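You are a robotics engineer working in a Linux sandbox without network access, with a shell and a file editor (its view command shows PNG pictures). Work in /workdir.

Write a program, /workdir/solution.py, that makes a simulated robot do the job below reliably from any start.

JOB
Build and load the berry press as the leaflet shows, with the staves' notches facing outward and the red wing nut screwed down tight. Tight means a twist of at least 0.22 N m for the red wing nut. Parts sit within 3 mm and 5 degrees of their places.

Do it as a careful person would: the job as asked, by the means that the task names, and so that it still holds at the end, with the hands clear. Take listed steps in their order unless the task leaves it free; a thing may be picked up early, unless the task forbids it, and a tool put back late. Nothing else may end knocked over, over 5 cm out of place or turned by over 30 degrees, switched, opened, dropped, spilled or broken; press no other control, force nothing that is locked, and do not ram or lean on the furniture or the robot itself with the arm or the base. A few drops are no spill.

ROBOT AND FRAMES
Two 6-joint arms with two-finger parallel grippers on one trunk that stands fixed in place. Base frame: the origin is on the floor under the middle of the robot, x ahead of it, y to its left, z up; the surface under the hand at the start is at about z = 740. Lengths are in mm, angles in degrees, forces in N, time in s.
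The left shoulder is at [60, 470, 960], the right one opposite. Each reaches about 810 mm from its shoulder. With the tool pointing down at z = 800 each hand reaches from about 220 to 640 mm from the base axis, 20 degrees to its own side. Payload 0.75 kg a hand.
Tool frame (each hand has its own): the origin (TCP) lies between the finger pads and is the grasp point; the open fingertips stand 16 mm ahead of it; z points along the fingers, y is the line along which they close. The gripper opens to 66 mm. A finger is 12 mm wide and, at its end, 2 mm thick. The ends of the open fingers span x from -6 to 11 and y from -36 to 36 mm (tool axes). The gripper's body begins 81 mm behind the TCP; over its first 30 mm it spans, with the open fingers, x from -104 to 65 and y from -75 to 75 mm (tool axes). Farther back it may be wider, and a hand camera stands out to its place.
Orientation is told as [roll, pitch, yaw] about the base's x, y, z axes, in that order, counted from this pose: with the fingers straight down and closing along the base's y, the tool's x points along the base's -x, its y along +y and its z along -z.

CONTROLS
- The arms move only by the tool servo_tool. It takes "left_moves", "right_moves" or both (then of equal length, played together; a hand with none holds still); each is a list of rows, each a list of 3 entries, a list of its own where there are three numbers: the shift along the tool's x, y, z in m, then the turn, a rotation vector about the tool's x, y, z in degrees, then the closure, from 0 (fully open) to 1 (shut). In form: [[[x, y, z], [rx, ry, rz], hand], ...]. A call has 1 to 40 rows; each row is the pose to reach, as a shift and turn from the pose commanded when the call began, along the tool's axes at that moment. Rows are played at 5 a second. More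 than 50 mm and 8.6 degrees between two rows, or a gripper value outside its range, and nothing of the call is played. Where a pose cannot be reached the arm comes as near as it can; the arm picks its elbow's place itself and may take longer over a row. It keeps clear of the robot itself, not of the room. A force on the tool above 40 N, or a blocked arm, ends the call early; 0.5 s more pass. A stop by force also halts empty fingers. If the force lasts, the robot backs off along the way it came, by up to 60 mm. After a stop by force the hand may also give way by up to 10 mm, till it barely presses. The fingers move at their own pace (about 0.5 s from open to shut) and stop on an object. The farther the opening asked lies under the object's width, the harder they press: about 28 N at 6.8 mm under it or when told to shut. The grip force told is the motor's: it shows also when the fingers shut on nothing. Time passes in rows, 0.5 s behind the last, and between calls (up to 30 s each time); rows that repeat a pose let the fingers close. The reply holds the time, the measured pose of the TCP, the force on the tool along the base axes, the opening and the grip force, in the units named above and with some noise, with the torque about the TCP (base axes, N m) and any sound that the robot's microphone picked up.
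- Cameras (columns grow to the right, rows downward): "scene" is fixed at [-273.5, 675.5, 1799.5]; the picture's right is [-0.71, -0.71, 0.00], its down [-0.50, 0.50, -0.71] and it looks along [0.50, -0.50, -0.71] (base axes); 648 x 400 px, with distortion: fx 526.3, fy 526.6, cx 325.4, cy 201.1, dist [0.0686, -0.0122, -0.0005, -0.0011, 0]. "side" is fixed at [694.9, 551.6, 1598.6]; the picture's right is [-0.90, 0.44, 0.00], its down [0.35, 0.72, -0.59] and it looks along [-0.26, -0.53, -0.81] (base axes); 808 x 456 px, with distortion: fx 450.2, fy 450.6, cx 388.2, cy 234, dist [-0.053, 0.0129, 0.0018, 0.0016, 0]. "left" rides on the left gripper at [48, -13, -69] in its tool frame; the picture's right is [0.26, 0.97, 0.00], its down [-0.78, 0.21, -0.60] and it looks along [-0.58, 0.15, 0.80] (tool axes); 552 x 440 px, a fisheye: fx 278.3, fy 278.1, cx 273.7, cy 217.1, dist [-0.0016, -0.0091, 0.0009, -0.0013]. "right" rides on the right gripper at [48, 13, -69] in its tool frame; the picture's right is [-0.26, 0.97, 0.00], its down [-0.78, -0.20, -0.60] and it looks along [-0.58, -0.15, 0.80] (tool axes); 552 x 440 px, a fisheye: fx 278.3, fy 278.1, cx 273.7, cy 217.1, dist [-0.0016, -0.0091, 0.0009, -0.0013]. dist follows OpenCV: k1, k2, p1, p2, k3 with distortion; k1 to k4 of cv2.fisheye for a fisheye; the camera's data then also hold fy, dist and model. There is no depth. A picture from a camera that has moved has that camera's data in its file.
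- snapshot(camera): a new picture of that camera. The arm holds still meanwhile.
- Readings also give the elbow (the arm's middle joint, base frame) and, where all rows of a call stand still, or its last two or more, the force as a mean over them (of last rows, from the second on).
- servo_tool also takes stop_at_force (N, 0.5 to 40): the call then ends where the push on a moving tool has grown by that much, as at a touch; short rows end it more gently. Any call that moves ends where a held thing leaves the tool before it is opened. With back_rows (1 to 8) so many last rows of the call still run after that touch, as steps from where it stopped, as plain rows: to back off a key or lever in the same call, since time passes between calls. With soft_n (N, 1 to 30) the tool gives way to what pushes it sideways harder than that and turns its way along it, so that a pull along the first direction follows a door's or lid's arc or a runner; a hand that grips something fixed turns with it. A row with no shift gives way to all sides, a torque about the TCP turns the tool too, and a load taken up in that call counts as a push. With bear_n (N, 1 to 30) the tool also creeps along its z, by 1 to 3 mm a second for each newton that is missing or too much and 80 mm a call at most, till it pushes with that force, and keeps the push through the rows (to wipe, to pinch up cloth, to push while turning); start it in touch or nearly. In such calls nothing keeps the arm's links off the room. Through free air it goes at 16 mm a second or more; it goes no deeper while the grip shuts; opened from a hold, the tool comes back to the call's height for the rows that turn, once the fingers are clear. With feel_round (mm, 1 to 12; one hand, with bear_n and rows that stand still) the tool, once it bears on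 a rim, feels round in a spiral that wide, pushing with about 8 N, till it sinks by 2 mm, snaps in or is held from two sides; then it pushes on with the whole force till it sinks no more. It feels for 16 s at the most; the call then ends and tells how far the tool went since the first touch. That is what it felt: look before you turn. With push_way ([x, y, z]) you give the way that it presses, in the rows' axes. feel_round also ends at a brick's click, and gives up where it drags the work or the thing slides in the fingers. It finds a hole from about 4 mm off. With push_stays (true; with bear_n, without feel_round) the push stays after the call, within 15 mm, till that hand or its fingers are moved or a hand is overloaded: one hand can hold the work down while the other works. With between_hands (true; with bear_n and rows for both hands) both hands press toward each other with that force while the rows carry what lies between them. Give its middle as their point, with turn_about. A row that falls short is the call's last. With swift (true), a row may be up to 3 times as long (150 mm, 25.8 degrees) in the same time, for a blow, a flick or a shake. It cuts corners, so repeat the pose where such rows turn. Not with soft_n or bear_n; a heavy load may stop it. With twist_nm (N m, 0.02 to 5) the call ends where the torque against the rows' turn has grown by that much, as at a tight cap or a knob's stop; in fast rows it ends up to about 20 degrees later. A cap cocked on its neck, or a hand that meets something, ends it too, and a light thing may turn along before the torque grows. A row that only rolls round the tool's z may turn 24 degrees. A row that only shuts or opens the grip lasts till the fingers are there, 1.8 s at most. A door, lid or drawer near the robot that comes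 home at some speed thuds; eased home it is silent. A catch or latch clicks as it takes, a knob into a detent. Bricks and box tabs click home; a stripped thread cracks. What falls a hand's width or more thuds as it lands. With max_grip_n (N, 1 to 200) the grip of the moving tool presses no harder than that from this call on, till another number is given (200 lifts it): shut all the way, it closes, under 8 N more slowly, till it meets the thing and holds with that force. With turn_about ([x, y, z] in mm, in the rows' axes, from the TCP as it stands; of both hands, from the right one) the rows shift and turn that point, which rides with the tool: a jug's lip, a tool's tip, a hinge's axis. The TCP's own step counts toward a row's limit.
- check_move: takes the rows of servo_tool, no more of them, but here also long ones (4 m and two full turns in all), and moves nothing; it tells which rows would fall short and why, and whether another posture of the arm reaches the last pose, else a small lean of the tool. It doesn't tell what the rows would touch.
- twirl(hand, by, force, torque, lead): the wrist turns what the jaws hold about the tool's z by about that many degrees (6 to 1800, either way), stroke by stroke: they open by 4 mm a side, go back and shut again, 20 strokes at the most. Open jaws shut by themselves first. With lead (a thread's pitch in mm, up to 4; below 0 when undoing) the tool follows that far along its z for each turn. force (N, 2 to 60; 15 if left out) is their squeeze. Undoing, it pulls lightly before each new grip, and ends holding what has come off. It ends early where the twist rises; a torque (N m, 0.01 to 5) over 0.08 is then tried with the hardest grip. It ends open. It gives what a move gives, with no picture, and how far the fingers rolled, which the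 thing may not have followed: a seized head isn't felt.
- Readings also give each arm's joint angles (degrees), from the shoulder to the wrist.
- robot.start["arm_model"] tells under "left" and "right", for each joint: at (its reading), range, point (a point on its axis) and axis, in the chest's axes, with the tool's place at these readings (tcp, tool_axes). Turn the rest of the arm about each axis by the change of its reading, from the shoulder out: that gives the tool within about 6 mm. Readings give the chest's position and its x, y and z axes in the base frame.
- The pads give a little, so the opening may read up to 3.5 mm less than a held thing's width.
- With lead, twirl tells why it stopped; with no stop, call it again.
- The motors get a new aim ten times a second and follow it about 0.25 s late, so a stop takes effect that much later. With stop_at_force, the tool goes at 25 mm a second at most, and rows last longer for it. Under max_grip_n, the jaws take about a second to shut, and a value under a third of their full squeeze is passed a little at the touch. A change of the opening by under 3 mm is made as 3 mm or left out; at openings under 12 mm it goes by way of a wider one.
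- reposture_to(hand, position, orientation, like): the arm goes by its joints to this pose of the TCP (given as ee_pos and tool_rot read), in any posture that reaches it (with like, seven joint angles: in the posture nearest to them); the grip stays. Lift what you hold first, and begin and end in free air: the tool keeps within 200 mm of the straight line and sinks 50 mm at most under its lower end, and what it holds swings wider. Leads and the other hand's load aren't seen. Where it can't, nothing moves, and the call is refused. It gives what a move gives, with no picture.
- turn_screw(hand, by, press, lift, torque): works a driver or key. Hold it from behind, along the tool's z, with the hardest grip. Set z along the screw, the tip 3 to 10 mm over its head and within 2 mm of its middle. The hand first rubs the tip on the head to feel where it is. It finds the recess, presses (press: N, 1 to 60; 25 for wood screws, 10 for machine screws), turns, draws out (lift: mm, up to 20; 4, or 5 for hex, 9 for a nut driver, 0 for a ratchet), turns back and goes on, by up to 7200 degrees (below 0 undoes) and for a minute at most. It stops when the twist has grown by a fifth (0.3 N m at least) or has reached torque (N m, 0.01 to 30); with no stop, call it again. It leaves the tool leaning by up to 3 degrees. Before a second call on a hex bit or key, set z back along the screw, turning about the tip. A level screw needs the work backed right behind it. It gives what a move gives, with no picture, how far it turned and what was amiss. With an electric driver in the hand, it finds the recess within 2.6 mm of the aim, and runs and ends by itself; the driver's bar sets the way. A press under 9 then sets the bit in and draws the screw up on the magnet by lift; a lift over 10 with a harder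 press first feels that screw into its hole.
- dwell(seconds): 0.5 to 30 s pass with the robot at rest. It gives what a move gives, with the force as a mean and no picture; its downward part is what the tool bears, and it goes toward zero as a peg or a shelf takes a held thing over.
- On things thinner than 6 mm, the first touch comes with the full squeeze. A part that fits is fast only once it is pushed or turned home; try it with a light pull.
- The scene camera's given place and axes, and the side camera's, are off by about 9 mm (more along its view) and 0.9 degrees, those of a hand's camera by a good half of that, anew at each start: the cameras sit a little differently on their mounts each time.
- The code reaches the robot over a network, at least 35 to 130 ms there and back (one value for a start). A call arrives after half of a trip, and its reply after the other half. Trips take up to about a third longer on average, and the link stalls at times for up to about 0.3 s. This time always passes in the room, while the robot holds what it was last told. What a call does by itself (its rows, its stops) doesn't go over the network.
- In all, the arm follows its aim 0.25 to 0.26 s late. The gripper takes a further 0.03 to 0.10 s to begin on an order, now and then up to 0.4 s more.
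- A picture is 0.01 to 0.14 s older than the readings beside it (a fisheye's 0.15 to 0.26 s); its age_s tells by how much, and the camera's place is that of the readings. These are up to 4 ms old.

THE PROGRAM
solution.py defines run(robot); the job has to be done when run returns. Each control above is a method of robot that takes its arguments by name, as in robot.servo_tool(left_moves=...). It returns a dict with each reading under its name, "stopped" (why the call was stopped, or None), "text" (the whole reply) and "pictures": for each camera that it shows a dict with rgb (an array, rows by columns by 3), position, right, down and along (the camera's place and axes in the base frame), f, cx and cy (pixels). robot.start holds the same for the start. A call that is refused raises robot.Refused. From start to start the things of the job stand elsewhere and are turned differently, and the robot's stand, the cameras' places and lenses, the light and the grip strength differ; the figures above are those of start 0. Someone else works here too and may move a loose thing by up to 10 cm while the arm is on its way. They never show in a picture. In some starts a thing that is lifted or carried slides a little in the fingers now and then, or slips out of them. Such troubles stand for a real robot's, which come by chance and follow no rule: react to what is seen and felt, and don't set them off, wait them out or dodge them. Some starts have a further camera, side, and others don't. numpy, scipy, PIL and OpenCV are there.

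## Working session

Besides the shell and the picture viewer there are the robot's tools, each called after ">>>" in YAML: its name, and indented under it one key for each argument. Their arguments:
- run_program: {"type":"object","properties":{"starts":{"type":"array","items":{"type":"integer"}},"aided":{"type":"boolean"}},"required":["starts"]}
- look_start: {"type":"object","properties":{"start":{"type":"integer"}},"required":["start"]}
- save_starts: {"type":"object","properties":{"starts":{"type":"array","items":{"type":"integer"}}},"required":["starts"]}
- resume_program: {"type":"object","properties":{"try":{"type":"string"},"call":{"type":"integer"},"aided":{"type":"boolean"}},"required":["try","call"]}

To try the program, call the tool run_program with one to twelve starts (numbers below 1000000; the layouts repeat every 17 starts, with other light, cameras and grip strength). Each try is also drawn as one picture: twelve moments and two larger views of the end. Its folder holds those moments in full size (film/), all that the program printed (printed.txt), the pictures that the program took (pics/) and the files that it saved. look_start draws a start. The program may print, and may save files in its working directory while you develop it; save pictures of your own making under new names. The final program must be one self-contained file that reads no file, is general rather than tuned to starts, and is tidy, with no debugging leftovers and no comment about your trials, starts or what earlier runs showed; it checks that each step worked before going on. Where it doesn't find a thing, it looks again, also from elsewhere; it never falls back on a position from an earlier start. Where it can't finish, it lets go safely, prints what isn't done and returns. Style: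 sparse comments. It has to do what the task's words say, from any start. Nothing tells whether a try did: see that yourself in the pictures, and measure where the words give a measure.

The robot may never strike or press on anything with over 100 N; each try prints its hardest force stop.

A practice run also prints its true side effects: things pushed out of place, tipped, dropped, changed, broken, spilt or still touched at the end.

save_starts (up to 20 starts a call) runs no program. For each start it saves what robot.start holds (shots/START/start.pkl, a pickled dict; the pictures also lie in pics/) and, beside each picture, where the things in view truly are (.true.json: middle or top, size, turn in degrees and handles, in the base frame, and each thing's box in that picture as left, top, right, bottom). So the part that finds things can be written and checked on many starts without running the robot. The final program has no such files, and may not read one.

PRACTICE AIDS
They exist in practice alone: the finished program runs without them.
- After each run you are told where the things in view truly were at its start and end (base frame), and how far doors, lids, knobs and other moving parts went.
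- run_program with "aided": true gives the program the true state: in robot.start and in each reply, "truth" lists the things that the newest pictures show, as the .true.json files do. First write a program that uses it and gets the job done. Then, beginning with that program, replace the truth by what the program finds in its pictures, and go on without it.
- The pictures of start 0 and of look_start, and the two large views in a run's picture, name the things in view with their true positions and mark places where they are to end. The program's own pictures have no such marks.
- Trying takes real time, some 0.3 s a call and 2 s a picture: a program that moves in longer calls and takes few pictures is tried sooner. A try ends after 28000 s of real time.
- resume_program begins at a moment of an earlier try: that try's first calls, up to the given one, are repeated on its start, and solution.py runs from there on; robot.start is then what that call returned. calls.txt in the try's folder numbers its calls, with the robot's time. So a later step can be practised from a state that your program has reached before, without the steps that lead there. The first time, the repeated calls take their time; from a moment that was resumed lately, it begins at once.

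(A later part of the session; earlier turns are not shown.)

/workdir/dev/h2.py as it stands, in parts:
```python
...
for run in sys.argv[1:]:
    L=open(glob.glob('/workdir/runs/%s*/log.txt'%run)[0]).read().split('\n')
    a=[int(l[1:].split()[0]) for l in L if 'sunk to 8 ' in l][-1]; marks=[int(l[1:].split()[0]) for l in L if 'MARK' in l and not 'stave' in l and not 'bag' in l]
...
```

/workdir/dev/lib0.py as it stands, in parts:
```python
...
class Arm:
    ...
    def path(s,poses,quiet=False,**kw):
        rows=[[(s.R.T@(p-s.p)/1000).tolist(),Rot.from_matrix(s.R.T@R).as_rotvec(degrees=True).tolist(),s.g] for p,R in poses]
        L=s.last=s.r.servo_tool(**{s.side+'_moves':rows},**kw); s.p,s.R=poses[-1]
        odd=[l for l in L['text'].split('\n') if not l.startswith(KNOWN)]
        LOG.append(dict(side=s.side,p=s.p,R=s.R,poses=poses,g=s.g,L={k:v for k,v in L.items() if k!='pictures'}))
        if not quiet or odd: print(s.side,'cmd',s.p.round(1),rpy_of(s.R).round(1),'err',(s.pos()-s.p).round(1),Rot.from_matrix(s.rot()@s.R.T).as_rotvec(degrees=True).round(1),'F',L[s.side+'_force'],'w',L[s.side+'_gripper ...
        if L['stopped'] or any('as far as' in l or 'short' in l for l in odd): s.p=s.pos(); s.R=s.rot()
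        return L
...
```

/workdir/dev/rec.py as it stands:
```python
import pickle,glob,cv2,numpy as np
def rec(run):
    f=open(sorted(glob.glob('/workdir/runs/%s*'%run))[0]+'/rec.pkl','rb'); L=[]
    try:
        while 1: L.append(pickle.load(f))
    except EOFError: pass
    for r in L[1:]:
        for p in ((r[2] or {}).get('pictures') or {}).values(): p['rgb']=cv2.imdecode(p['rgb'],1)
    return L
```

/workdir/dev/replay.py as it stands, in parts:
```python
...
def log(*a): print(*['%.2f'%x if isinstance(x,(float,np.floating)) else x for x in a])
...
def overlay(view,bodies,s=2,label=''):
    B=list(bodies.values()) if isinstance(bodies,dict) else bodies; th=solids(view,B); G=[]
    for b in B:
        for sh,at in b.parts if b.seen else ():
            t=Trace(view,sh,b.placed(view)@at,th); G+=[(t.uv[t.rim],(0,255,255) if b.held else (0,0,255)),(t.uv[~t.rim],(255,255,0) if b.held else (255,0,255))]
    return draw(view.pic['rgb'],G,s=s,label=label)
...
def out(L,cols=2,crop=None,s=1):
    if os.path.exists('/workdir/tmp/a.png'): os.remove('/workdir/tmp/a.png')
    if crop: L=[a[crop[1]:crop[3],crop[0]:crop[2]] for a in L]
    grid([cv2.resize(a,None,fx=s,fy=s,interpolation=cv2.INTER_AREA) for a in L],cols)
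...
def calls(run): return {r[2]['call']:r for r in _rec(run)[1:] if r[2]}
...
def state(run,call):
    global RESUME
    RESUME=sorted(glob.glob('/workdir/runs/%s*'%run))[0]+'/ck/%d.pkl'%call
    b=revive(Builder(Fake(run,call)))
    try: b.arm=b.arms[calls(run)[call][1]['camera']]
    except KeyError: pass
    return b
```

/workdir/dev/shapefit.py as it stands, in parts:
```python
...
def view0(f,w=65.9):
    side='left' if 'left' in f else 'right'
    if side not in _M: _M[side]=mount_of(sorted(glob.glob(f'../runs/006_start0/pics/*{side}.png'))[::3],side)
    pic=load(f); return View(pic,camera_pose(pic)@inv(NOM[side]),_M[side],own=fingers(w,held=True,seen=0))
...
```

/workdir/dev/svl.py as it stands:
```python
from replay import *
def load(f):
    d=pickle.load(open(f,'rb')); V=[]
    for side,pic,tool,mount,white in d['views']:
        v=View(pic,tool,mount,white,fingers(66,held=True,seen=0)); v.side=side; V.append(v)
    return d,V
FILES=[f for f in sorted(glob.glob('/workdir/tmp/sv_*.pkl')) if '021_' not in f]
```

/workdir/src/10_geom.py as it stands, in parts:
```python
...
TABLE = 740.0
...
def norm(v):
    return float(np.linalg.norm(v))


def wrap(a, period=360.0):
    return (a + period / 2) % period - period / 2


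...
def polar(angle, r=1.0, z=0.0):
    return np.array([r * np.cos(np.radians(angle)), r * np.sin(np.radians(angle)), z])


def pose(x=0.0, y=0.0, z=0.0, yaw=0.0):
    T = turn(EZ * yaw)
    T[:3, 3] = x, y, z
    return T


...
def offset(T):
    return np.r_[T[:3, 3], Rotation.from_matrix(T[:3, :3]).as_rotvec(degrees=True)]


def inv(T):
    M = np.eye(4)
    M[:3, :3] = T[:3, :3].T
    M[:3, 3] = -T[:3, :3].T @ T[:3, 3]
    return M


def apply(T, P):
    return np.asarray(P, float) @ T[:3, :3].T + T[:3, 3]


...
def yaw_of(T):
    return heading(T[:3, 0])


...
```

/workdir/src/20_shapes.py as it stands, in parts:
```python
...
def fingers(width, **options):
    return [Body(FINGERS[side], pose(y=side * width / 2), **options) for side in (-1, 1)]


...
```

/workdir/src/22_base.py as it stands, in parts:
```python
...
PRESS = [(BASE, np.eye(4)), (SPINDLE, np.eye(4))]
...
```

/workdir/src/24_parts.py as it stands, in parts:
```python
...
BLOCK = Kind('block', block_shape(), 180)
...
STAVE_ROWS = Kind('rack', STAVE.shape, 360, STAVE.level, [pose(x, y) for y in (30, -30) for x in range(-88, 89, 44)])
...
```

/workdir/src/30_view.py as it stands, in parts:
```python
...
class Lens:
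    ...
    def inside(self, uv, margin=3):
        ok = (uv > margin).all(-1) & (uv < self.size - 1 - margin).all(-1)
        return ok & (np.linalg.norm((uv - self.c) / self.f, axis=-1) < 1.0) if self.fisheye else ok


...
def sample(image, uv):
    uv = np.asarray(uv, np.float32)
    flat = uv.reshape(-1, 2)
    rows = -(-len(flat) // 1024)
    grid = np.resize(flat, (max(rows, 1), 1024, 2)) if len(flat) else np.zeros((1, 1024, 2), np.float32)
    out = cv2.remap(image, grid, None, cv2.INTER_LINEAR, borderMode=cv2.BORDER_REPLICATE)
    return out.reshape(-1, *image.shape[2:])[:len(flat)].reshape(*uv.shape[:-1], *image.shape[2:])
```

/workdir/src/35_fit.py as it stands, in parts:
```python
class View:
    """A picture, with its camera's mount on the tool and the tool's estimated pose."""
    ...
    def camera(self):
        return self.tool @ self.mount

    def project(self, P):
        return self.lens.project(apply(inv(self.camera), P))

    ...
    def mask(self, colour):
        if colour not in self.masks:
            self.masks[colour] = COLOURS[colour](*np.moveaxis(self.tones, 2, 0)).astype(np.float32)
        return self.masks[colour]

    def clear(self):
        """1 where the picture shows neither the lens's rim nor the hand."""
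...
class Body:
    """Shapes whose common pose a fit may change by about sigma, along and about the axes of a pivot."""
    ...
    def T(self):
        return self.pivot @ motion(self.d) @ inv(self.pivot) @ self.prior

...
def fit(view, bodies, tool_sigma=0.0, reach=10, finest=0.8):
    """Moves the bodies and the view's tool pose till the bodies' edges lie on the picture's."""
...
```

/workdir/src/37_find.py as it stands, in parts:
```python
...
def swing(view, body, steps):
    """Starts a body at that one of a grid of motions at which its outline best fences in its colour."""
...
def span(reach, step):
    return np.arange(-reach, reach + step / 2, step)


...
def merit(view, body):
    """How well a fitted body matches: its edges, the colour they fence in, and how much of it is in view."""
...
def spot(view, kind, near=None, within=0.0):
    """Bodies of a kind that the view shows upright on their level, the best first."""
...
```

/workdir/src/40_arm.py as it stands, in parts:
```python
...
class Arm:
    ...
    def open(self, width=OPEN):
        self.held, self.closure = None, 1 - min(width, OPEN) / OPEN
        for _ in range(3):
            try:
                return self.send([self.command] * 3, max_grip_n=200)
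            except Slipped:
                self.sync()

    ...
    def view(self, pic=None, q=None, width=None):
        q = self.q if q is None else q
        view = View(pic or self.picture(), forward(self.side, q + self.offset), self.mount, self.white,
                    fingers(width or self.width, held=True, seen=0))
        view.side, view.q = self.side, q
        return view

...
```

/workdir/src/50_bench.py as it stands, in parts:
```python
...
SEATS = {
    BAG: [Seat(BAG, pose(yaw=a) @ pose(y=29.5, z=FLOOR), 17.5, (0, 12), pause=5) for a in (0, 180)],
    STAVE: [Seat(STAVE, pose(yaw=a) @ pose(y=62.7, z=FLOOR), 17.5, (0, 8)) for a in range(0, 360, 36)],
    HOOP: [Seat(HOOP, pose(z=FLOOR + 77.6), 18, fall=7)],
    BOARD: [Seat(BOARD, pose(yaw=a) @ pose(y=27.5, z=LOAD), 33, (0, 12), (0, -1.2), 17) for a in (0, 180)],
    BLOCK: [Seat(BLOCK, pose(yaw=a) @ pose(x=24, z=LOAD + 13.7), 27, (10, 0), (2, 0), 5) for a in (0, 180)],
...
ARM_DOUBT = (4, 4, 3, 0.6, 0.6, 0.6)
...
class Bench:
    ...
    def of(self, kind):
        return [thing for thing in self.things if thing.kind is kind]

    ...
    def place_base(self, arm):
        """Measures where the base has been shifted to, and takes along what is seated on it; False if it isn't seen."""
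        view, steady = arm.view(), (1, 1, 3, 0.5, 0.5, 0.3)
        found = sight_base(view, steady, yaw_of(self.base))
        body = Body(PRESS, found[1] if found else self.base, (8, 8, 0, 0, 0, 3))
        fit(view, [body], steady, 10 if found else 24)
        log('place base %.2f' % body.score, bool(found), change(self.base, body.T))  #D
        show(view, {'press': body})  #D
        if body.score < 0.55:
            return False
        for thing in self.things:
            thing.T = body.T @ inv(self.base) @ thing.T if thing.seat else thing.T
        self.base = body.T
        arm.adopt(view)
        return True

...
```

View /workdir/tmp/a.png

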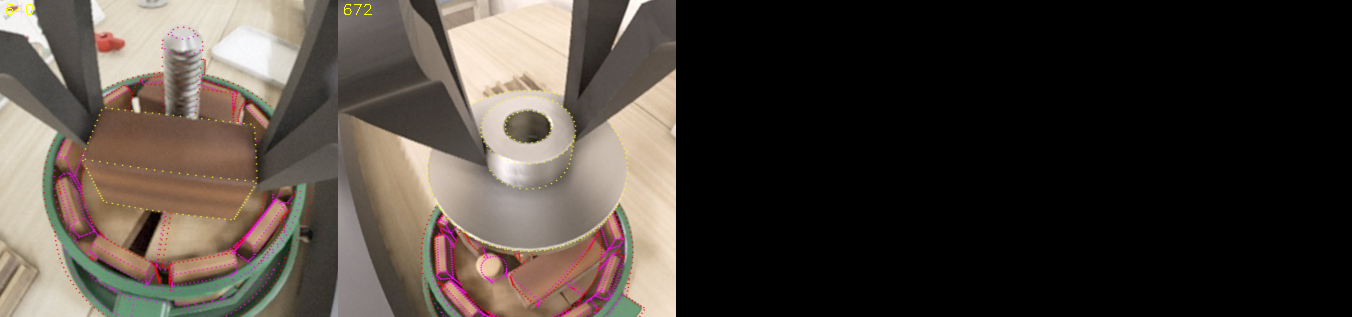

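```bash
cd /workdir/dev; cat > r1.py <<'E'
from svl import *
import time
for f in FILES:
    d,V=load(f); t0=time.time()
    C=sorted(((b.merit,i,b) for i,v in enumerate(V) for b in spot(v,STAVE_ROWS)),key=lambda c:-c[0])
    B=C[0][2].T
    print(f[-11:-4],' '.join('v%d %.2f(%.0f %.0f %.0f)'%(i,m,*(inv(B)@b.T)[:2,3],wrap(yaw_of(inv(B)@b.T),180)) for m,i,b in C[:6]),'%.0fs'%(time.time()-t0))
    o=[]
    for x in (-44,0,44):
        ms=[]
        for v in V:
            if not (v.lens.inside(v.project(apply(B,STAVE_ROWS.middle))[None])[0] and norm(v.camera[:3,3]-B[:3,3])<520): continue
            tool=v.tool; b=Body(STAVE_ROWS.parts,B@pose(x),(8,8,0,0,0,3)); fit(v,[b],(0,0,3,.3,.3,0),reach=10); ms.append(merit(v,b)+max(0,b.score-.55)); v.tool=tool
        o.append(np.round(ms,2))
    print('    ',*[(100*m).astype(int) for m in o])
E
python3 r1.py 2>&1 | cut -c1-170
```

```text
start17 v4 0.64(0 0 0) v1 0.59(-2 -2 -0) v4 0.39(0 -1 -0) v1 0.39(-0 -2 0) v3 0.30(-2 -2 0) v2 0.25(-3 -5 0) 4s
     [ 0 27  8 20 30 16] [ 0 59 24 30 64 31] [ 0 26 15 17 32 13]
start19 v4 0.35(0 0 0) v2 0.32(-2 -5 1) v2 0.31(-1 -4 0) v0 0.23(44 -1 -0) v0 0.22(44 -0 -0) v4 0.16(1 -2 0) 3s
     [19 11 15 14] [31 25 35 28] [22  7 20 14]
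start20 v9 0.66(0 0 0) v3 0.60(-2 1 0) v4 0.58(-2 1 -0) v3 0.57(-0 3 -0) v1 0.52(-1 -0 -0) v9 0.44(-0 0 -0) 4s
     [26 33 30] [52 56 57] [24 34 26]
start25 v5 0.83(0 0 0) v5 0.83(0 0 -0) v4 0.81(1 -2 0) v5 0.52(1 -9 -0) v5 0.52(1 -9 -0) v4 0.51(1 -6 0) 6s
     [13 28 12 41 54] [26 52 35 81 83] [13 35 17 40 42]
start27 v9 0.39(0 0 0) v1 0.37(-3 1 1) v1 0.31(-3 3 1) v5 0.30(-3 6 1) v9 0.30(-21 3 -0) v3 0.28(-1 3 1) 4s
     [ 0 17  3 17 21 27] [ 0 31  9 48 43 30] [ 0 19  1 31 23 13]
start33 v3 0.53(0 0 0) v1 0.38(-45 -2 0) v1 0.38(-45 0 -0) v1 0.29(43 0 0) v1 0.29(42 -1 0) v0 0.22(-3 -5 0) 4s
     [11 38  7 22 21] [26 49 15 53 49] [ 5 28  2 37 23]
start34 v4 0.48(0 0 -0) v4 0.48(0 0 -0) v1 0.45(-6 -3 -0) v1 0.35(-3 -2 0) v4 0.28(-0 -3 -0) v5 0.19(18 -1 0) 6s
     [ 0 24  6 16 24 22] [12 46 16 22 48 24] [ 0 22 12 13 25 16]
start35 v5 0.73(0 0 0) v4 0.68(1 -1 0) v1 0.61(-1 -2 0) v1 0.54(0 -1 -0) v5 0.44(1 -1 0) v4 0.34(-1 -1 -0) 6s
     [23 28 32 46] [33 54 68 73] [20 39 30 31]
start36 v4 0.46(0 0 0) v0 0.44(1 -0 -0) v0 0.40(-0 -2 -0) v2 0.40(-2 -5 0) v2 0.39(-2 -3 0) v0 0.27(45 -1 -0) 4s
     [31 16 18 18] [44 25 46 40] [27 11 26 20]
start37 v9 0.55(0 0 0) v3 0.52(2 6 1) v3 0.52(3 8 1) v1 0.43(2 3 0) v4 0.43(2 5 1) v9 0.36(-1 0 -0) 4s
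     [30 20] [52 43] [32 22]
start38 v4 0.63(0 0 0) v1 0.48(-1 -2 -0) v4 0.37(-1 0 -0) v1 0.30(-44 -1 -0) v2 0.24(44 -7 -0) v2 0.19(44 -3 0) 4s
     [18 30 28 33] [26 41 63 54] [17 30 33 23]
start39 v2 0.35(0 0 0) v2 0.31(-1 -1 -0) v2 0.08(23 -0 38) 1s
     [17 20 24  9] [23 35 34 13] [13 24 25  8]
start40 v1 0.44(0 0 0) v1 0.37(-0 -1 -0) v2 0.37(44 6 0) v5 0.32(41 -2 -0) v2 0.32(44 3 -0) v1 0.32(87 1 0) 4s
     [ 6 38 18  8  3] [ 8 44 21 15  6] [19 53 37 28 10]
start41 v14 0.47(0 0 0) v9 0.44(-1 -8 -1) v15 0.41(-2 -3 1) v3 0.40(-0 -1 0) v1 0.40(-1 -2 -0) v19 0.39(0 -2 0) 10s
     [10 24  6 23 16 10 21 25 16  8 22] [28 40 20 40 36 28 47 38 37 19 39] [17 21  3 28 14 10 21 26 26 10 23]
start42 v5 0.76(0 0 0) v5 0.51(-44 -0 -0) v1 0.47(41 -4 0) v5 0.45(0 -9 0) v1 0.39(41 -2 0) v3 0.38(-2 -4 0) 5s
     [12 30 15 35 51] [22 55 38 74 76] [14 39 22 35 41]
start43 v13 0.42(0 0 0) v4 0.31(1 -1 -0) v18 0.31(-1 -5 -0) v13 0.30(-1 -1 0) v18 0.28(-0 -2 -0) v14 0.27(1 -1 -0) 7s
     [ 7 17 15 28 26 25  6 23 17] [14 24 31 37 26 42 27 39 28] [10 16 17 20 21 24 12 23 17]
```

```bash
cd /workdir/dev; grep -H 'place base' ../runs/02[2-4]_*/log.txt | sed -E 's/ +/ /g; s/..\/runs\///; s/\/log.txt//' | cut -c1-90; cat > pb.py <<'E'
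from replay import *
import replay,re
for d in sorted(glob.glob('/workdir/runs/024_*')):
    run=os.path.basename(d)
    for l in open(d+'/log.txt'):
        if 'place base' not in l: continue
        c=int(l[1:].split()[0]); b=state(run,c); arm=b.arm; steady=(1,1,3,.5,.5,.3); o=[]
        tr=calls(run)[c][2]['truth']; tr=tr.get('things',tr) if isinstance(tr,dict) else tr; ty=[x['yaw'] for x in tr if 'base' in x['name']]
        for a in span(18,6):
            v=arm.view(); body=Body(PRESS,b.base@pose(yaw=a),(8,8,0,0,0,3)); fit(v,[body],steady,24); o.append('%.0f:%.2f'%(wrap(yaw_of(body.T)-ty[0]),body.score))
        print(run[-2:],c,'prior %.0f'%wrap(yaw_of(b.base)-ty[0]),*o)
    calls.cache_clear()
E
python3 pb.py
```

```text
022_start17:[48 90] place base 0.76 True [0.2 3.1 0. 0. 0. 2.7]
022_start19:[46 84] place base 0.76 True [ 0.4 0.2 -0. 0. -0. 0.8]
022_start20:[51 93] place base 0.77 True [ 0.2 -0.4 0. 0. 0. -0.1]
022_start25:[47 89] place base 0.78 True [-0.5 1.5 0. -0. -0. 0.7]
022_start27:[74 133] place base 0.76 True [-2.5 -2. 0. -0. -0. -1.4]
022_start33:[48 89] place base 0.76 True [ 1.8 -1.9 0. 0. 0. 0.2]
023_start17:[47 85] place base 0.76 True [-1.4 0.1 0. 0. 0. 0.4]
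023_start25:[45 78] place base 0.78 True [-0.4 1.2 0. 0. -0. 0.7]
023_start27:[84 140] place base 0.76 True [-3.2 -1.8 0. -0. 0. -0.9]
024_start34:[47 87] place base 0.71 True [0.6 2.6 0. 0. 0. 2.8]
024_start35:[67 129] place base 0.61 True [ 1.4 0.1 0. -0. 0. -7.5]
024_start36:[46 80] place base 0.77 True [-1.5 1. 0. -0. -0. 0.3]
024_start37:[72 125] place base 0.71 True [1.2 2.1 0. 0. 0. 1.3]
024_start38:[47 86] place base 0.78 True [-1. -1.8 0. 0. -0. -0.5]
024_start40:[48 86] place base 0.77 False [ 0.1 0.4 0. -0. -0. 1.3]
024_start41:[100 186] place base 0.74 True [ 1.2 1.7 0. 0. 0. -0.3]
024_start42:[48 89] place base 0.79 False [-0.8 0.7 0. 0. -0. 0.4]
024_start43:[80 156] place base 0.74 False [-1.6 -1.6 0. 0. -0. -1.2]
34 47 prior -1 -15:0.53 -1:0.70 -1:0.70 -1:0.70 -1:0.70 -1:0.71 19:0.53
35 67 prior -9 -27:0.60 -22:0.59 -14:0.59 -1:0.75 -1:0.75 -1:0.75 -1:0.75
36 46 prior 1 -14:0.56 0:0.77 0:0.77 1:0.77 1:0.77 1:0.77 16:0.54
37 72 prior -1 -15:0.51 -1:0.71 -1:0.71 -1:0.71 -0:0.71 6:0.56 14:0.53
38 47 prior 0 -15:0.57 0:0.78 0:0.78 0:0.78 0:0.78 0:0.78 17:0.56
40 48 prior -0 -17:0.53 -0:0.77 -0:0.76 -0:0.76 -0:0.76 -0:0.76 17:0.53
41 100 prior -0 -15:0.53 -4:0.61 -0:0.74 -0:0.74 -0:0.74 11:0.54 17:0.52
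42 48 prior 0 -14:0.54 0:0.79 0:0.79 1:0.79 1:0.79 1:0.79 15:0.54
43 80 prior -0 -17:0.51 -11:0.53 -0:0.74 -0:0.74 -0:0.74 10:0.52 21:0.51
```

```bash
cd /workdir/dev; cat > s2.py <<'E'
from replay import *
b=state('024_start39',583); arm=b.arm; t=[t for t in b.of(BLOCK) if not t.seat][0]; v=arm.view()
L=[cv2.cvtColor((v.mask('walnut')[::-1,::-1]*255).astype(np.uint8),cv2.COLOR_GRAY2BGR)]
body=Body(t.kind.parts,t.T,(6,6,0,0,0,6),pivot=pose(*apply(t.T,t.kind.middle),yaw_of(t.T)))
swing(v,body,[span(16,2),span(16,2),[0],[0],[0],span(12,4)]); print(body.d)
fit(v,[body],ARM_DOUBT,10); print(body.d,body.score,merit(v,body)); L.append(overlay(v,[body],1))
f=spot(arm.view(),BLOCK); print([(offset(x.T),x.merit) for x in f[:3]])
out(L,2,s=.8)
E
python3 s2.py; sed -n 1,40p ../src/18_shape.py
```

```text
[-6.  0.  0.  0.  0.  4.]
[-4.4  0.7  0.  -0.   0.   0.3] 0.3143925458195575 0.06256106217235276
[]


# ---------------------------------------------------------------- shapes

class Shape:
    """Convex pieces and turned profiles, with points along their edges."""

    def __init__(self, colour=None):
        self.colour, self.cover = colour, self
        self.edges = np.zeros((0, 14))
        self.hulls, self.cones, self.corners, self.faces, self.skins = [], [], [], [], {}

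    def add_edges(self, P, T, Na, Nb, crease, weight):
        n = len(P)
        cols = [np.broadcast_to(c, (n, 3)) for c in (P, T, Na, Nb)]
        self.edges = np.vstack([self.edges, np.c_[(*cols, np.full(n, crease), np.full(n, weight))]])

    def hull(self, points, step=4.0, weight=1.0, sharp=20.0, keep=None):
        points = np.asarray(points, float)
        h = ConvexHull(points)
        self.hulls.append(h.equations[np.unique(h.equations.round(4), axis=0, return_index=True)[1]])
        self.corners.append(points[h.vertices])
        self.faces.extend(points[h.simplices])
        for i, tri in enumerate(h.simplices if weight else []):
            for k, j in enumerate(h.neighbors[i]):
                na, nb = h.equations[i, :3], h.equations[j, :3]
                if j < i or na @ nb > 0.9999:
                    continue
                a, b = points[np.delete(tri, k)]
                n = int(norm(b - a) / step + 0.7)
                if n and (keep is None or keep(a, b)):
                    P = a + np.outer((np.arange(n) + 0.5) / n, b - a)
                    self.add_edges(P, unit(b - a), na, nb, na @ nb < np.cos(np.radians(sharp)), weight)
        return self

    def box(self, x, y, z, at=np.eye(4), **options):
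        return self.hull(apply(at, [(a, b, c) for a in x for b in y for c in z]), **options)

    def prism(self, section, x, at=np.eye(4), **options):
        """A section in y and z, drawn out along x."""
```

View /workdir/tmp/a.png

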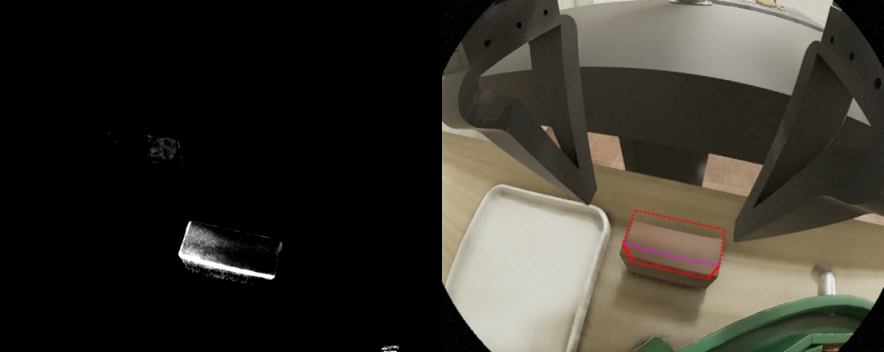

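```bash
cd /workdir/dev; python3 - <<'E'
import glob,re,collections,numpy as np
D=collections.defaultdict(list)
for f in sorted(glob.glob('/workdir/runs/02[2-4]_*/log.txt')):
    for l in open(f):
        m=re.match(r'\[(\d+) \d+\] sight (.*) score (\S+) merit (\S+)',l)
        if m: D[m[2]].append((float(m[3]),float(m[4])))
for k,v in D.items():
    v=np.array(v); print(k,len(v),'score',np.percentile(v[:,0],[0,5,10,25,50,90]).round(2),'merit',np.percentile(v[:,1],[0,5,10,25,50,90]).round(2))
E
cat > s3.py <<'E'
from replay import *
import replay,re
replay.log=lambda *a:0
S=[]
for d in sorted(glob.glob('/workdir/runs/024_*')):
    run=os.path.basename(d); n=0
    for l in open(d+'/log.txt'):
        m=re.match(r'\[(\d+) \d+\] sight (block|plate|half board|wing nut|hoop) score (\S+) merit (\S+)',l)
        if not m or (run[-2:]=='39' and int(m[1])>590): continue
        c=int(m[1]); b=state(run,c); arm=b.arm
        t=min([t for t in b.things if t.kind.name==m[2]],key=lambda t:norm(t.T[:3,3]-arm.tool[:3,3]))
        if t.seat: continue
        v=arm.view(); S.append(dict(run=run,call=c,kind=m[2],pic=v.pic,tool=v.tool,mount=v.mount,white=arm.white,width=arm.width,T=t.T,score=float(m[3]),merit=float(m[4])))
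    calls.cache_clear()
pickle.dump(S,open('/workdir/tmp/sights.pkl','wb')); print(len(S))
E
python3 s3.py
```

```text
pulp bag 99 score [0.61 0.67 0.69 0.74 0.78 0.85] merit [0.34 0.42 0.46 0.52 0.61 0.72]
stave 172 score [0.   0.52 0.61 0.65 0.68 0.74] merit [0.   0.13 0.16 0.29 0.38 0.55]
hoop 20 score [0.61 0.63 0.64 0.68 0.7  0.73] merit [0.25 0.26 0.27 0.28 0.3  0.44]
half board 51 score [0.14 0.37 0.59 0.64 0.71 0.79] merit [0.   0.05 0.14 0.36 0.49 0.71]
block 53 score [0.21 0.29 0.31 0.63 0.77 0.86] merit [0.05 0.06 0.07 0.48 0.69 0.83]
plate 11 score [0.51 0.52 0.53 0.58 0.63 0.7 ] merit [0.34 0.36 0.37 0.43 0.54 0.62]
wing nut 11 score [0.56 0.56 0.57 0.58 0.63 0.66] merit [0.47 0.47 0.47 0.5  0.54 0.58]
91
```

```bash
cd /workdir/dev; cat > s4.py <<'E'
from replay import *
S=pickle.load(open('/workdir/tmp/sights.pkl','rb')); K={k.name:k for k in SEATS}
def mk(s): return View(s['pic'],s['tool'],s['mount'],s['white'],fingers(s['width'],held=True,seen=0))
if __name__=='__main__':
  for kind,col in (('half board','beech'),('block','walnut')):
    L=[]
    for s in sorted([s for s in S if s['kind']==kind],key=lambda s:s['merit'])[:6]:
        v=mk(s); b=Body(K[kind].parts,s['T'],(6,6,0,0,0,6),pivot=pose(*apply(s['T'],K[kind].middle),yaw_of(s['T']))); fit(v,[b],ARM_DOUBT,26)
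        L.append(np.vstack([overlay(v,[b],1,'%s %d %.2f %.2f'%(s['run'][-2:],s['call'],b.score,merit(v,b)))[170:,70:480],cv2.cvtColor((v.mask(col)[::-1,::-1]*255).astype(np.uint8),cv2.COLOR_GRAY2BGR)[170:,70:480]]))
        print(s['run'][-2:],s['call'],s['score'],s['merit'])
    globals()[col]=L
  out(beech+walnut,6,s=.56)
E
python3 s4.py | tr '\n' ';'
```

```text
43 532 0.14 0.0;39 350 0.15 0.03;34 440 0.59 0.14;43 511 0.6 0.25;34 524 0.68 0.27;34 424 0.65 0.28;36 513 0.21 0.05;39 569 0.31 0.06;39 583 0.32 0.06;39 590 0.3 0.06;39 576 0.34 0.08;39 489 0.74 0.46;
```

View /workdir/tmp/a.png

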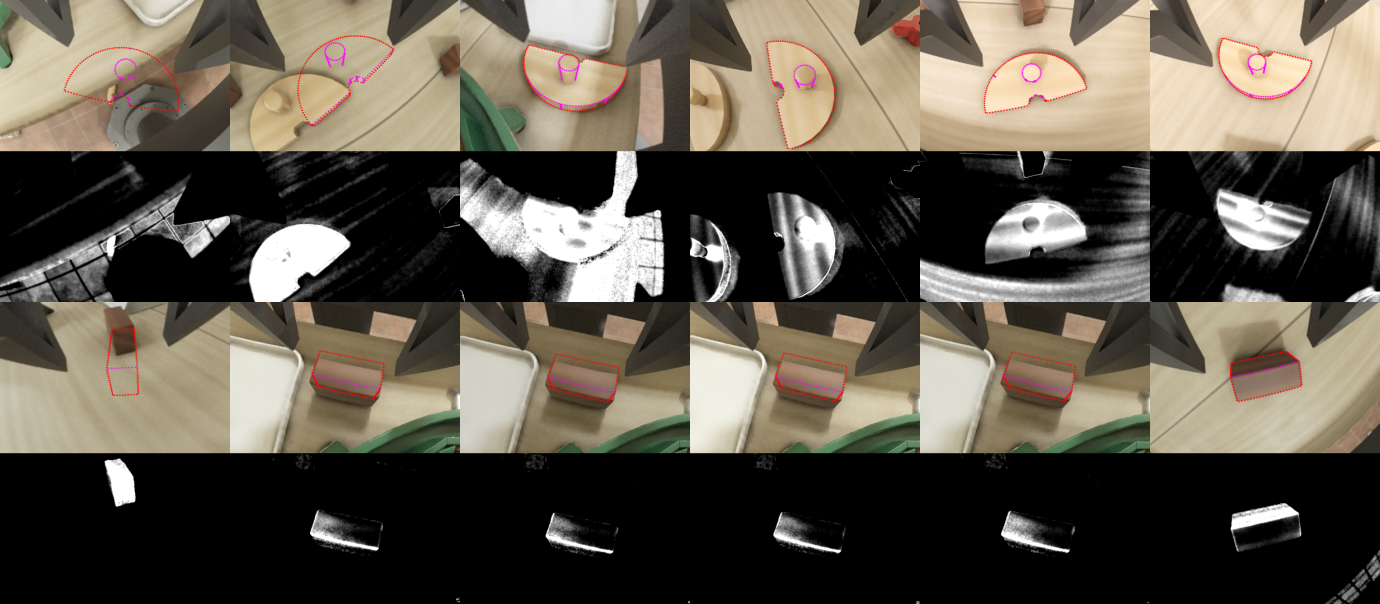

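```bash
cd /workdir/dev; cat > s5.py <<'E'
from s4 import *
def local(v,T):
    P=np.array([T[:3,3]*[1,1,0]+polar(a,r,TABLE) for a in range(0,360,6) for r in (65,80,95)]); uv=v.project(P)
    ok=(sample(v.clear(),uv)*v.lens.inside(uv))>.9; t=sample(v.tones,uv)[ok]; t=t[(np.abs(t[:,1:])<.2).all(1)&(t[:,0]>-1)]
    return np.median(t,0) if len(t)>20 else np.zeros(3)
for kind,col in (('block','walnut'),('half board','beech')):
  for s in [s for s in S if s['kind']==kind]:
    o=[]; 
    for mode in range(4):
        v=mk(s); w=local(v,s['T'])
        if mode&1: v.tones=v.tones-np.float32(w)
        if mode&2:
            if kind!='block': continue
            v.masks[col]=v.mask('tan')
        b=Body(K[kind].parts,s['T'],(6,6,0,0,0,6),pivot=pose(*apply(s['T'],K[kind].middle),yaw_of(s['T']))); fit(v,[b],ARM_DOUBT,26)
        o.append('%.2f %.2f (%.0f %.0f)'%(b.score,merit(v,b),*(b.T[:3,3]-s['T'][:3,3]-(v.tool[:3,3]-s['tool'][:3,3]))[:2]))
    if min(float(x.split()[1]) for x in o)<.45: print(kind[:2],s['run'][-2:],s['call'],(w*100).round().astype(int),*o,sep=' | ')
E
python3 s5.py
```

```text
bl | 34 | 558 | [ 0 -1  3] | 0.85 0.84 (0 -2) | 0.85 0.82 (0 -2) | 0.79 0.44 (0 -2) | 0.78 0.40 (0 -2)
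bl | 35 | 1459 | [ 9 -1  1] | 0.70 0.61 (2 -2) | 0.70 0.64 (2 -2) | 0.72 0.49 (2 -2) | 0.70 0.42 (2 -2)
bl | 36 | 513 | [-5  0 -1] | 0.21 0.05 (5 -2) | 0.21 0.05 (5 -2) | 0.17 0.01 (8 -2) | 0.17 0.01 (8 -2)
bl | 38 | 481 | [-18   2  -2] | 0.64 0.59 (-1 -1) | 0.64 0.56 (-0 -1) | 0.68 0.33 (-2 -2) | 0.66 0.38 (-1 -2)
bl | 38 | 528 | [-29   3  -5] | 0.60 0.59 (-3 -1) | 0.60 0.58 (-3 -1) | 0.72 0.33 (-4 -1) | 0.73 0.47 (-4 -1)
bl | 39 | 569 | [-26   4  -2] | 0.31 0.06 (-5 -2) | 0.27 0.06 (-5 -2) | 0.71 0.42 (2 -1) | 0.73 0.47 (2 -1)
bl | 39 | 576 | [-38   4  -1] | 0.34 0.08 (-6 1) | 0.29 0.07 (-6 0) | 0.71 0.42 (-0 1) | 0.73 0.47 (-0 1)
bl | 39 | 583 | [-50   4  -4] | 0.32 0.06 (-6 1) | 0.29 0.06 (-7 1) | 0.73 0.42 (-0 1) | 0.75 0.47 (-1 1)
bl | 39 | 590 | [-29   4  -4] | 0.30 0.06 (-6 1) | 0.27 0.06 (-6 0) | 0.73 0.43 (-0 1) | 0.74 0.46 (-0 1)
bl | 41 | 567 | [ 2 -1  1] | 0.83 0.77 (-1 0) | 0.84 0.78 (-1 0) | 0.71 0.43 (-1 0) | 0.69 0.40 (-1 0)
bl | 41 | 584 | [-26   2  -6] | 0.77 0.64 (4 1) | 0.72 0.53 (4 1) | 0.76 0.43 (4 1) | 0.78 0.53 (4 1)
bl | 42 | 627 | [-13   3  -3] | 0.66 0.50 (-2 -3) | 0.64 0.35 (-3 -3) | 0.71 0.29 (-3 -3) | 0.72 0.40 (-2 -3)
ha | 34 | 424 | [4 0 0] | 0.65 0.28 (3 -2) | 0.63 0.25 (3 -2)
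ha | 34 | 440 | [-37   6  -6] | 0.59 0.14 (2 -1) | 0.66 0.34 (2 -1)
ha | 34 | 524 | [-6  1 -2] | 0.68 0.27 (-2 -1) | 0.67 0.26 (-2 -1)
ha | 36 | 341 | [ 6 -1  1] | 0.59 0.42 (-6 4) | 0.59 0.41 (-6 4)
ha | 36 | 410 | [-10   2  -1] | 0.70 0.44 (11 -11) | 0.71 0.48 (11 -11)
ha | 37 | 510 | [10 -1  2] | 0.75 0.43 (-9 -3) | 0.74 0.37 (-9 -3)
ha | 38 | 423 | [-2  0  1] | 0.67 0.40 (-2 -1) | 0.70 0.42 (-3 -1)
ha | 38 | 440 | [21 -4  4] | 0.73 0.49 (4 4) | 0.73 0.42 (4 4)
ha | 39 | 350 | [ 3  1 -1] | 0.15 0.03 (14 -4) | 0.13 0.03 (14 -4)
ha | 41 | 511 | [-9  2 -5] | 0.69 0.31 (-7 -0) | 0.67 0.35 (-7 -1)
ha | 43 | 511 | [-4  0  1] | 0.59 0.24 (-2 -4) | 0.70 0.34 (-2 -3)
ha | 43 | 532 | [ 2 -2  2] | 0.14 0.00 (-3 -2) | 0.15 -0.00 (-2 -2)
```

```bash
cd /workdir/dev; python3 - <<'E'
import glob,re,collections,numpy as np
D=collections.defaultdict(list)
for f in sorted(glob.glob('/workdir/runs/024_*/log.txt')):
    k=None
    for l in open(f):
        m=re.match(r'\[(\d+) \d+\] plan (.*) \d cost',l)
        if m: k=m[2]
        m=re.match(r'\[(\d+) \d+\] aim press (\S+)',l)
        if m and float(m[2])>0: D[k].append(float(m[2]))
        m=re.match(r'\[(\d+) \d+\] grip (\S+)',l)
        if m: D['grip '+k].append(float(m[2]))
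for k,v in sorted(D.items()): print(k,len(v),np.percentile(v,[0,2,10,50,90]).round(2))
E
cat ed.py; cat ../build.py
```

```text
def edit(p,*pairs):
    p='/workdir/'+p; s=open(p).read()
    for a,b in pairs:
        assert s.count(a)==1,(p,s.count(a),a); s=s.replace(a,b)
    open(p,'w').write(s)
def between(p,a,b,new):
    p='/workdir/'+p; s=open(p).read(); i=s.index(a); j=s.index(b,i+1) if b else len(s); open(p,'w').write(s[:i]+new+s[j:])
"""build.py [final | RUN CALL] [extra.py]"""
import sys,glob,re
src=''.join(open(f).read() for f in sorted(glob.glob('/workdir/src/*.py'))); a=sys.argv[1:]
if a[:1]==['final']:
    src=''.join(l for l in src.splitlines(True) if not l.rstrip().endswith('#D'))
else:
    if a and a[-1].endswith('.py'): src+='\n'+open(a.pop()).read()
    h=open('/workdir/dev/harness.py').read()
    if a: h=h.replace('RESUME = None','RESUME = %r'%('%s/ck/%s.pkl'%(glob.glob('/workdir/runs/%s*'%a[0])[0],a[1])))
    src+=h
compile(src,'solution.py','exec'); open('/workdir/solution.py','w').write(src); print(src.count('\n'),'lines')Traceback (most recent call last):
  File "<stdin>", line 11, in <module>
TypeError: can only concatenate str (not "NoneType") to str
```

```bash
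cd /workdir/dev; python3 - <<'E'
import glob,re,collections,numpy as np
D=collections.defaultdict(list)
for f in sorted(glob.glob('/workdir/runs/024_*/log.txt')):
    k='-'
    for l in open(f):
        m=re.match(r'\[(\d+) \d+\] plan (.*) \d cost',l)
        if m: k=m[2]
        m=re.match(r'\[(\d+) \d+\] aim press (\S+)',l)
        if m and float(m[2])>0: D[k].append(float(m[2]))
        m=re.match(r'\[(\d+) \d+\] grip (\S+)',l)
        if m: D['grip '+k].append(float(m[2]))
for k,v in sorted(D.items()): print(k,len(v),np.percentile(v,[0,2,10,50,90]).round(2))
E
sed -n 40,137p ../src/18_shape.py | grep -n -A14 'def hides\|def skin'
```

```text
block 53 [0.27 0.32 0.38 0.52 0.63]
grip - 3 [0.47 0.47 0.48 0.54 0.8 ]
grip block 67 [0.32 0.36 0.45 0.65 0.73]
grip half board 127 [0.2  0.26 0.3  0.54 0.68]
grip hoop 22 [0.54 0.54 0.54 0.64 0.68]
grip plate 25 [0.12 0.13 0.29 0.52 0.63]
grip pulp bag 109 [0.47 0.5  0.57 0.67 0.77]
grip stave 412 [0.38 0.6  0.66 0.73 0.82]
grip wing nut 12 [0.24 0.24 0.26 0.4  0.54]
half board 112 [0.25 0.29 0.36 0.49 0.61]
hoop 22 [0.4  0.41 0.48 0.55 0.59]
plate 23 [0.1  0.11 0.23 0.45 0.62]
pulp bag 108 [0.49 0.5  0.65 0.7  0.74]
stave 401 [0.29 0.31 0.43 0.57 0.69]
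wing nut 10 [0.41 0.41 0.43 0.56 0.62]
44:    def hides(self, eye, P, slack=0.5):
45-        """Which of the points lie behind this shape as seen from the eye."""
46-        hidden = np.zeros(len(P), bool)
47-        D = P - eye
48-        length = np.linalg.norm(D, axis=1)
49-        D = D / length[:, None]
50-        mid, size = self.ball()
51-        along = D @ (mid - eye)
52-        near = np.flatnonzero((norm(mid - eye) ** 2 - along ** 2 < size ** 2) & (length > along - size))
53-        D, end, hit = D[near], length[near] - slack, hidden[near]
54-        with np.errstate(divide='ignore', invalid='ignore'):
55-            for planes in self.hulls if len(near) else ():
56-                rate = D @ planes[:, :3].T
57-                t = -(planes[:, :3] @ eye + planes[:, 3] + 0.05) / rate
58-                enter, leave = np.where(rate < 0, t, 0).max(1), np.where(rate >= 0, t, 1e9).min(1)
--
83:    def skin(self, step):
84-        """Points all over the surface, about a step apart."""
85-        if step not in self.skins:
86-            P = []
87-            for a, b, c in self.faces:
88-                n = int(max(norm(a - b), norm(b - c), norm(c - a)) / step * 1.5) + 1
89-                u, v = np.triu_indices(n + 1)
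90-                P.append(a + np.outer(u, b - c) / n + np.outer(v, c - a) / n)
91-            for cx, cy, r0, z0, r1, z1, *_ in self.cones:
92-                for r, z in np.linspace((r0, z0), (r1, z1), int(np.hypot(r1 - r0, z1 - z0) / step) + 2):
93-                    a = np.linspace(0, 2 * np.pi, int(2 * np.pi * r / step) + 2)
94-                    P.append(np.c_[cx + r * np.cos(a), cy + r * np.sin(a), z + 0 * a])
95-            P = np.vstack(P)
96-            P = P[np.argsort(-np.linalg.norm(P - self.ball()[0], axis=1))]
97-            self.skins[step] = P[np.unique(np.floor(P / step), axis=0, return_index=True)[1]]
```

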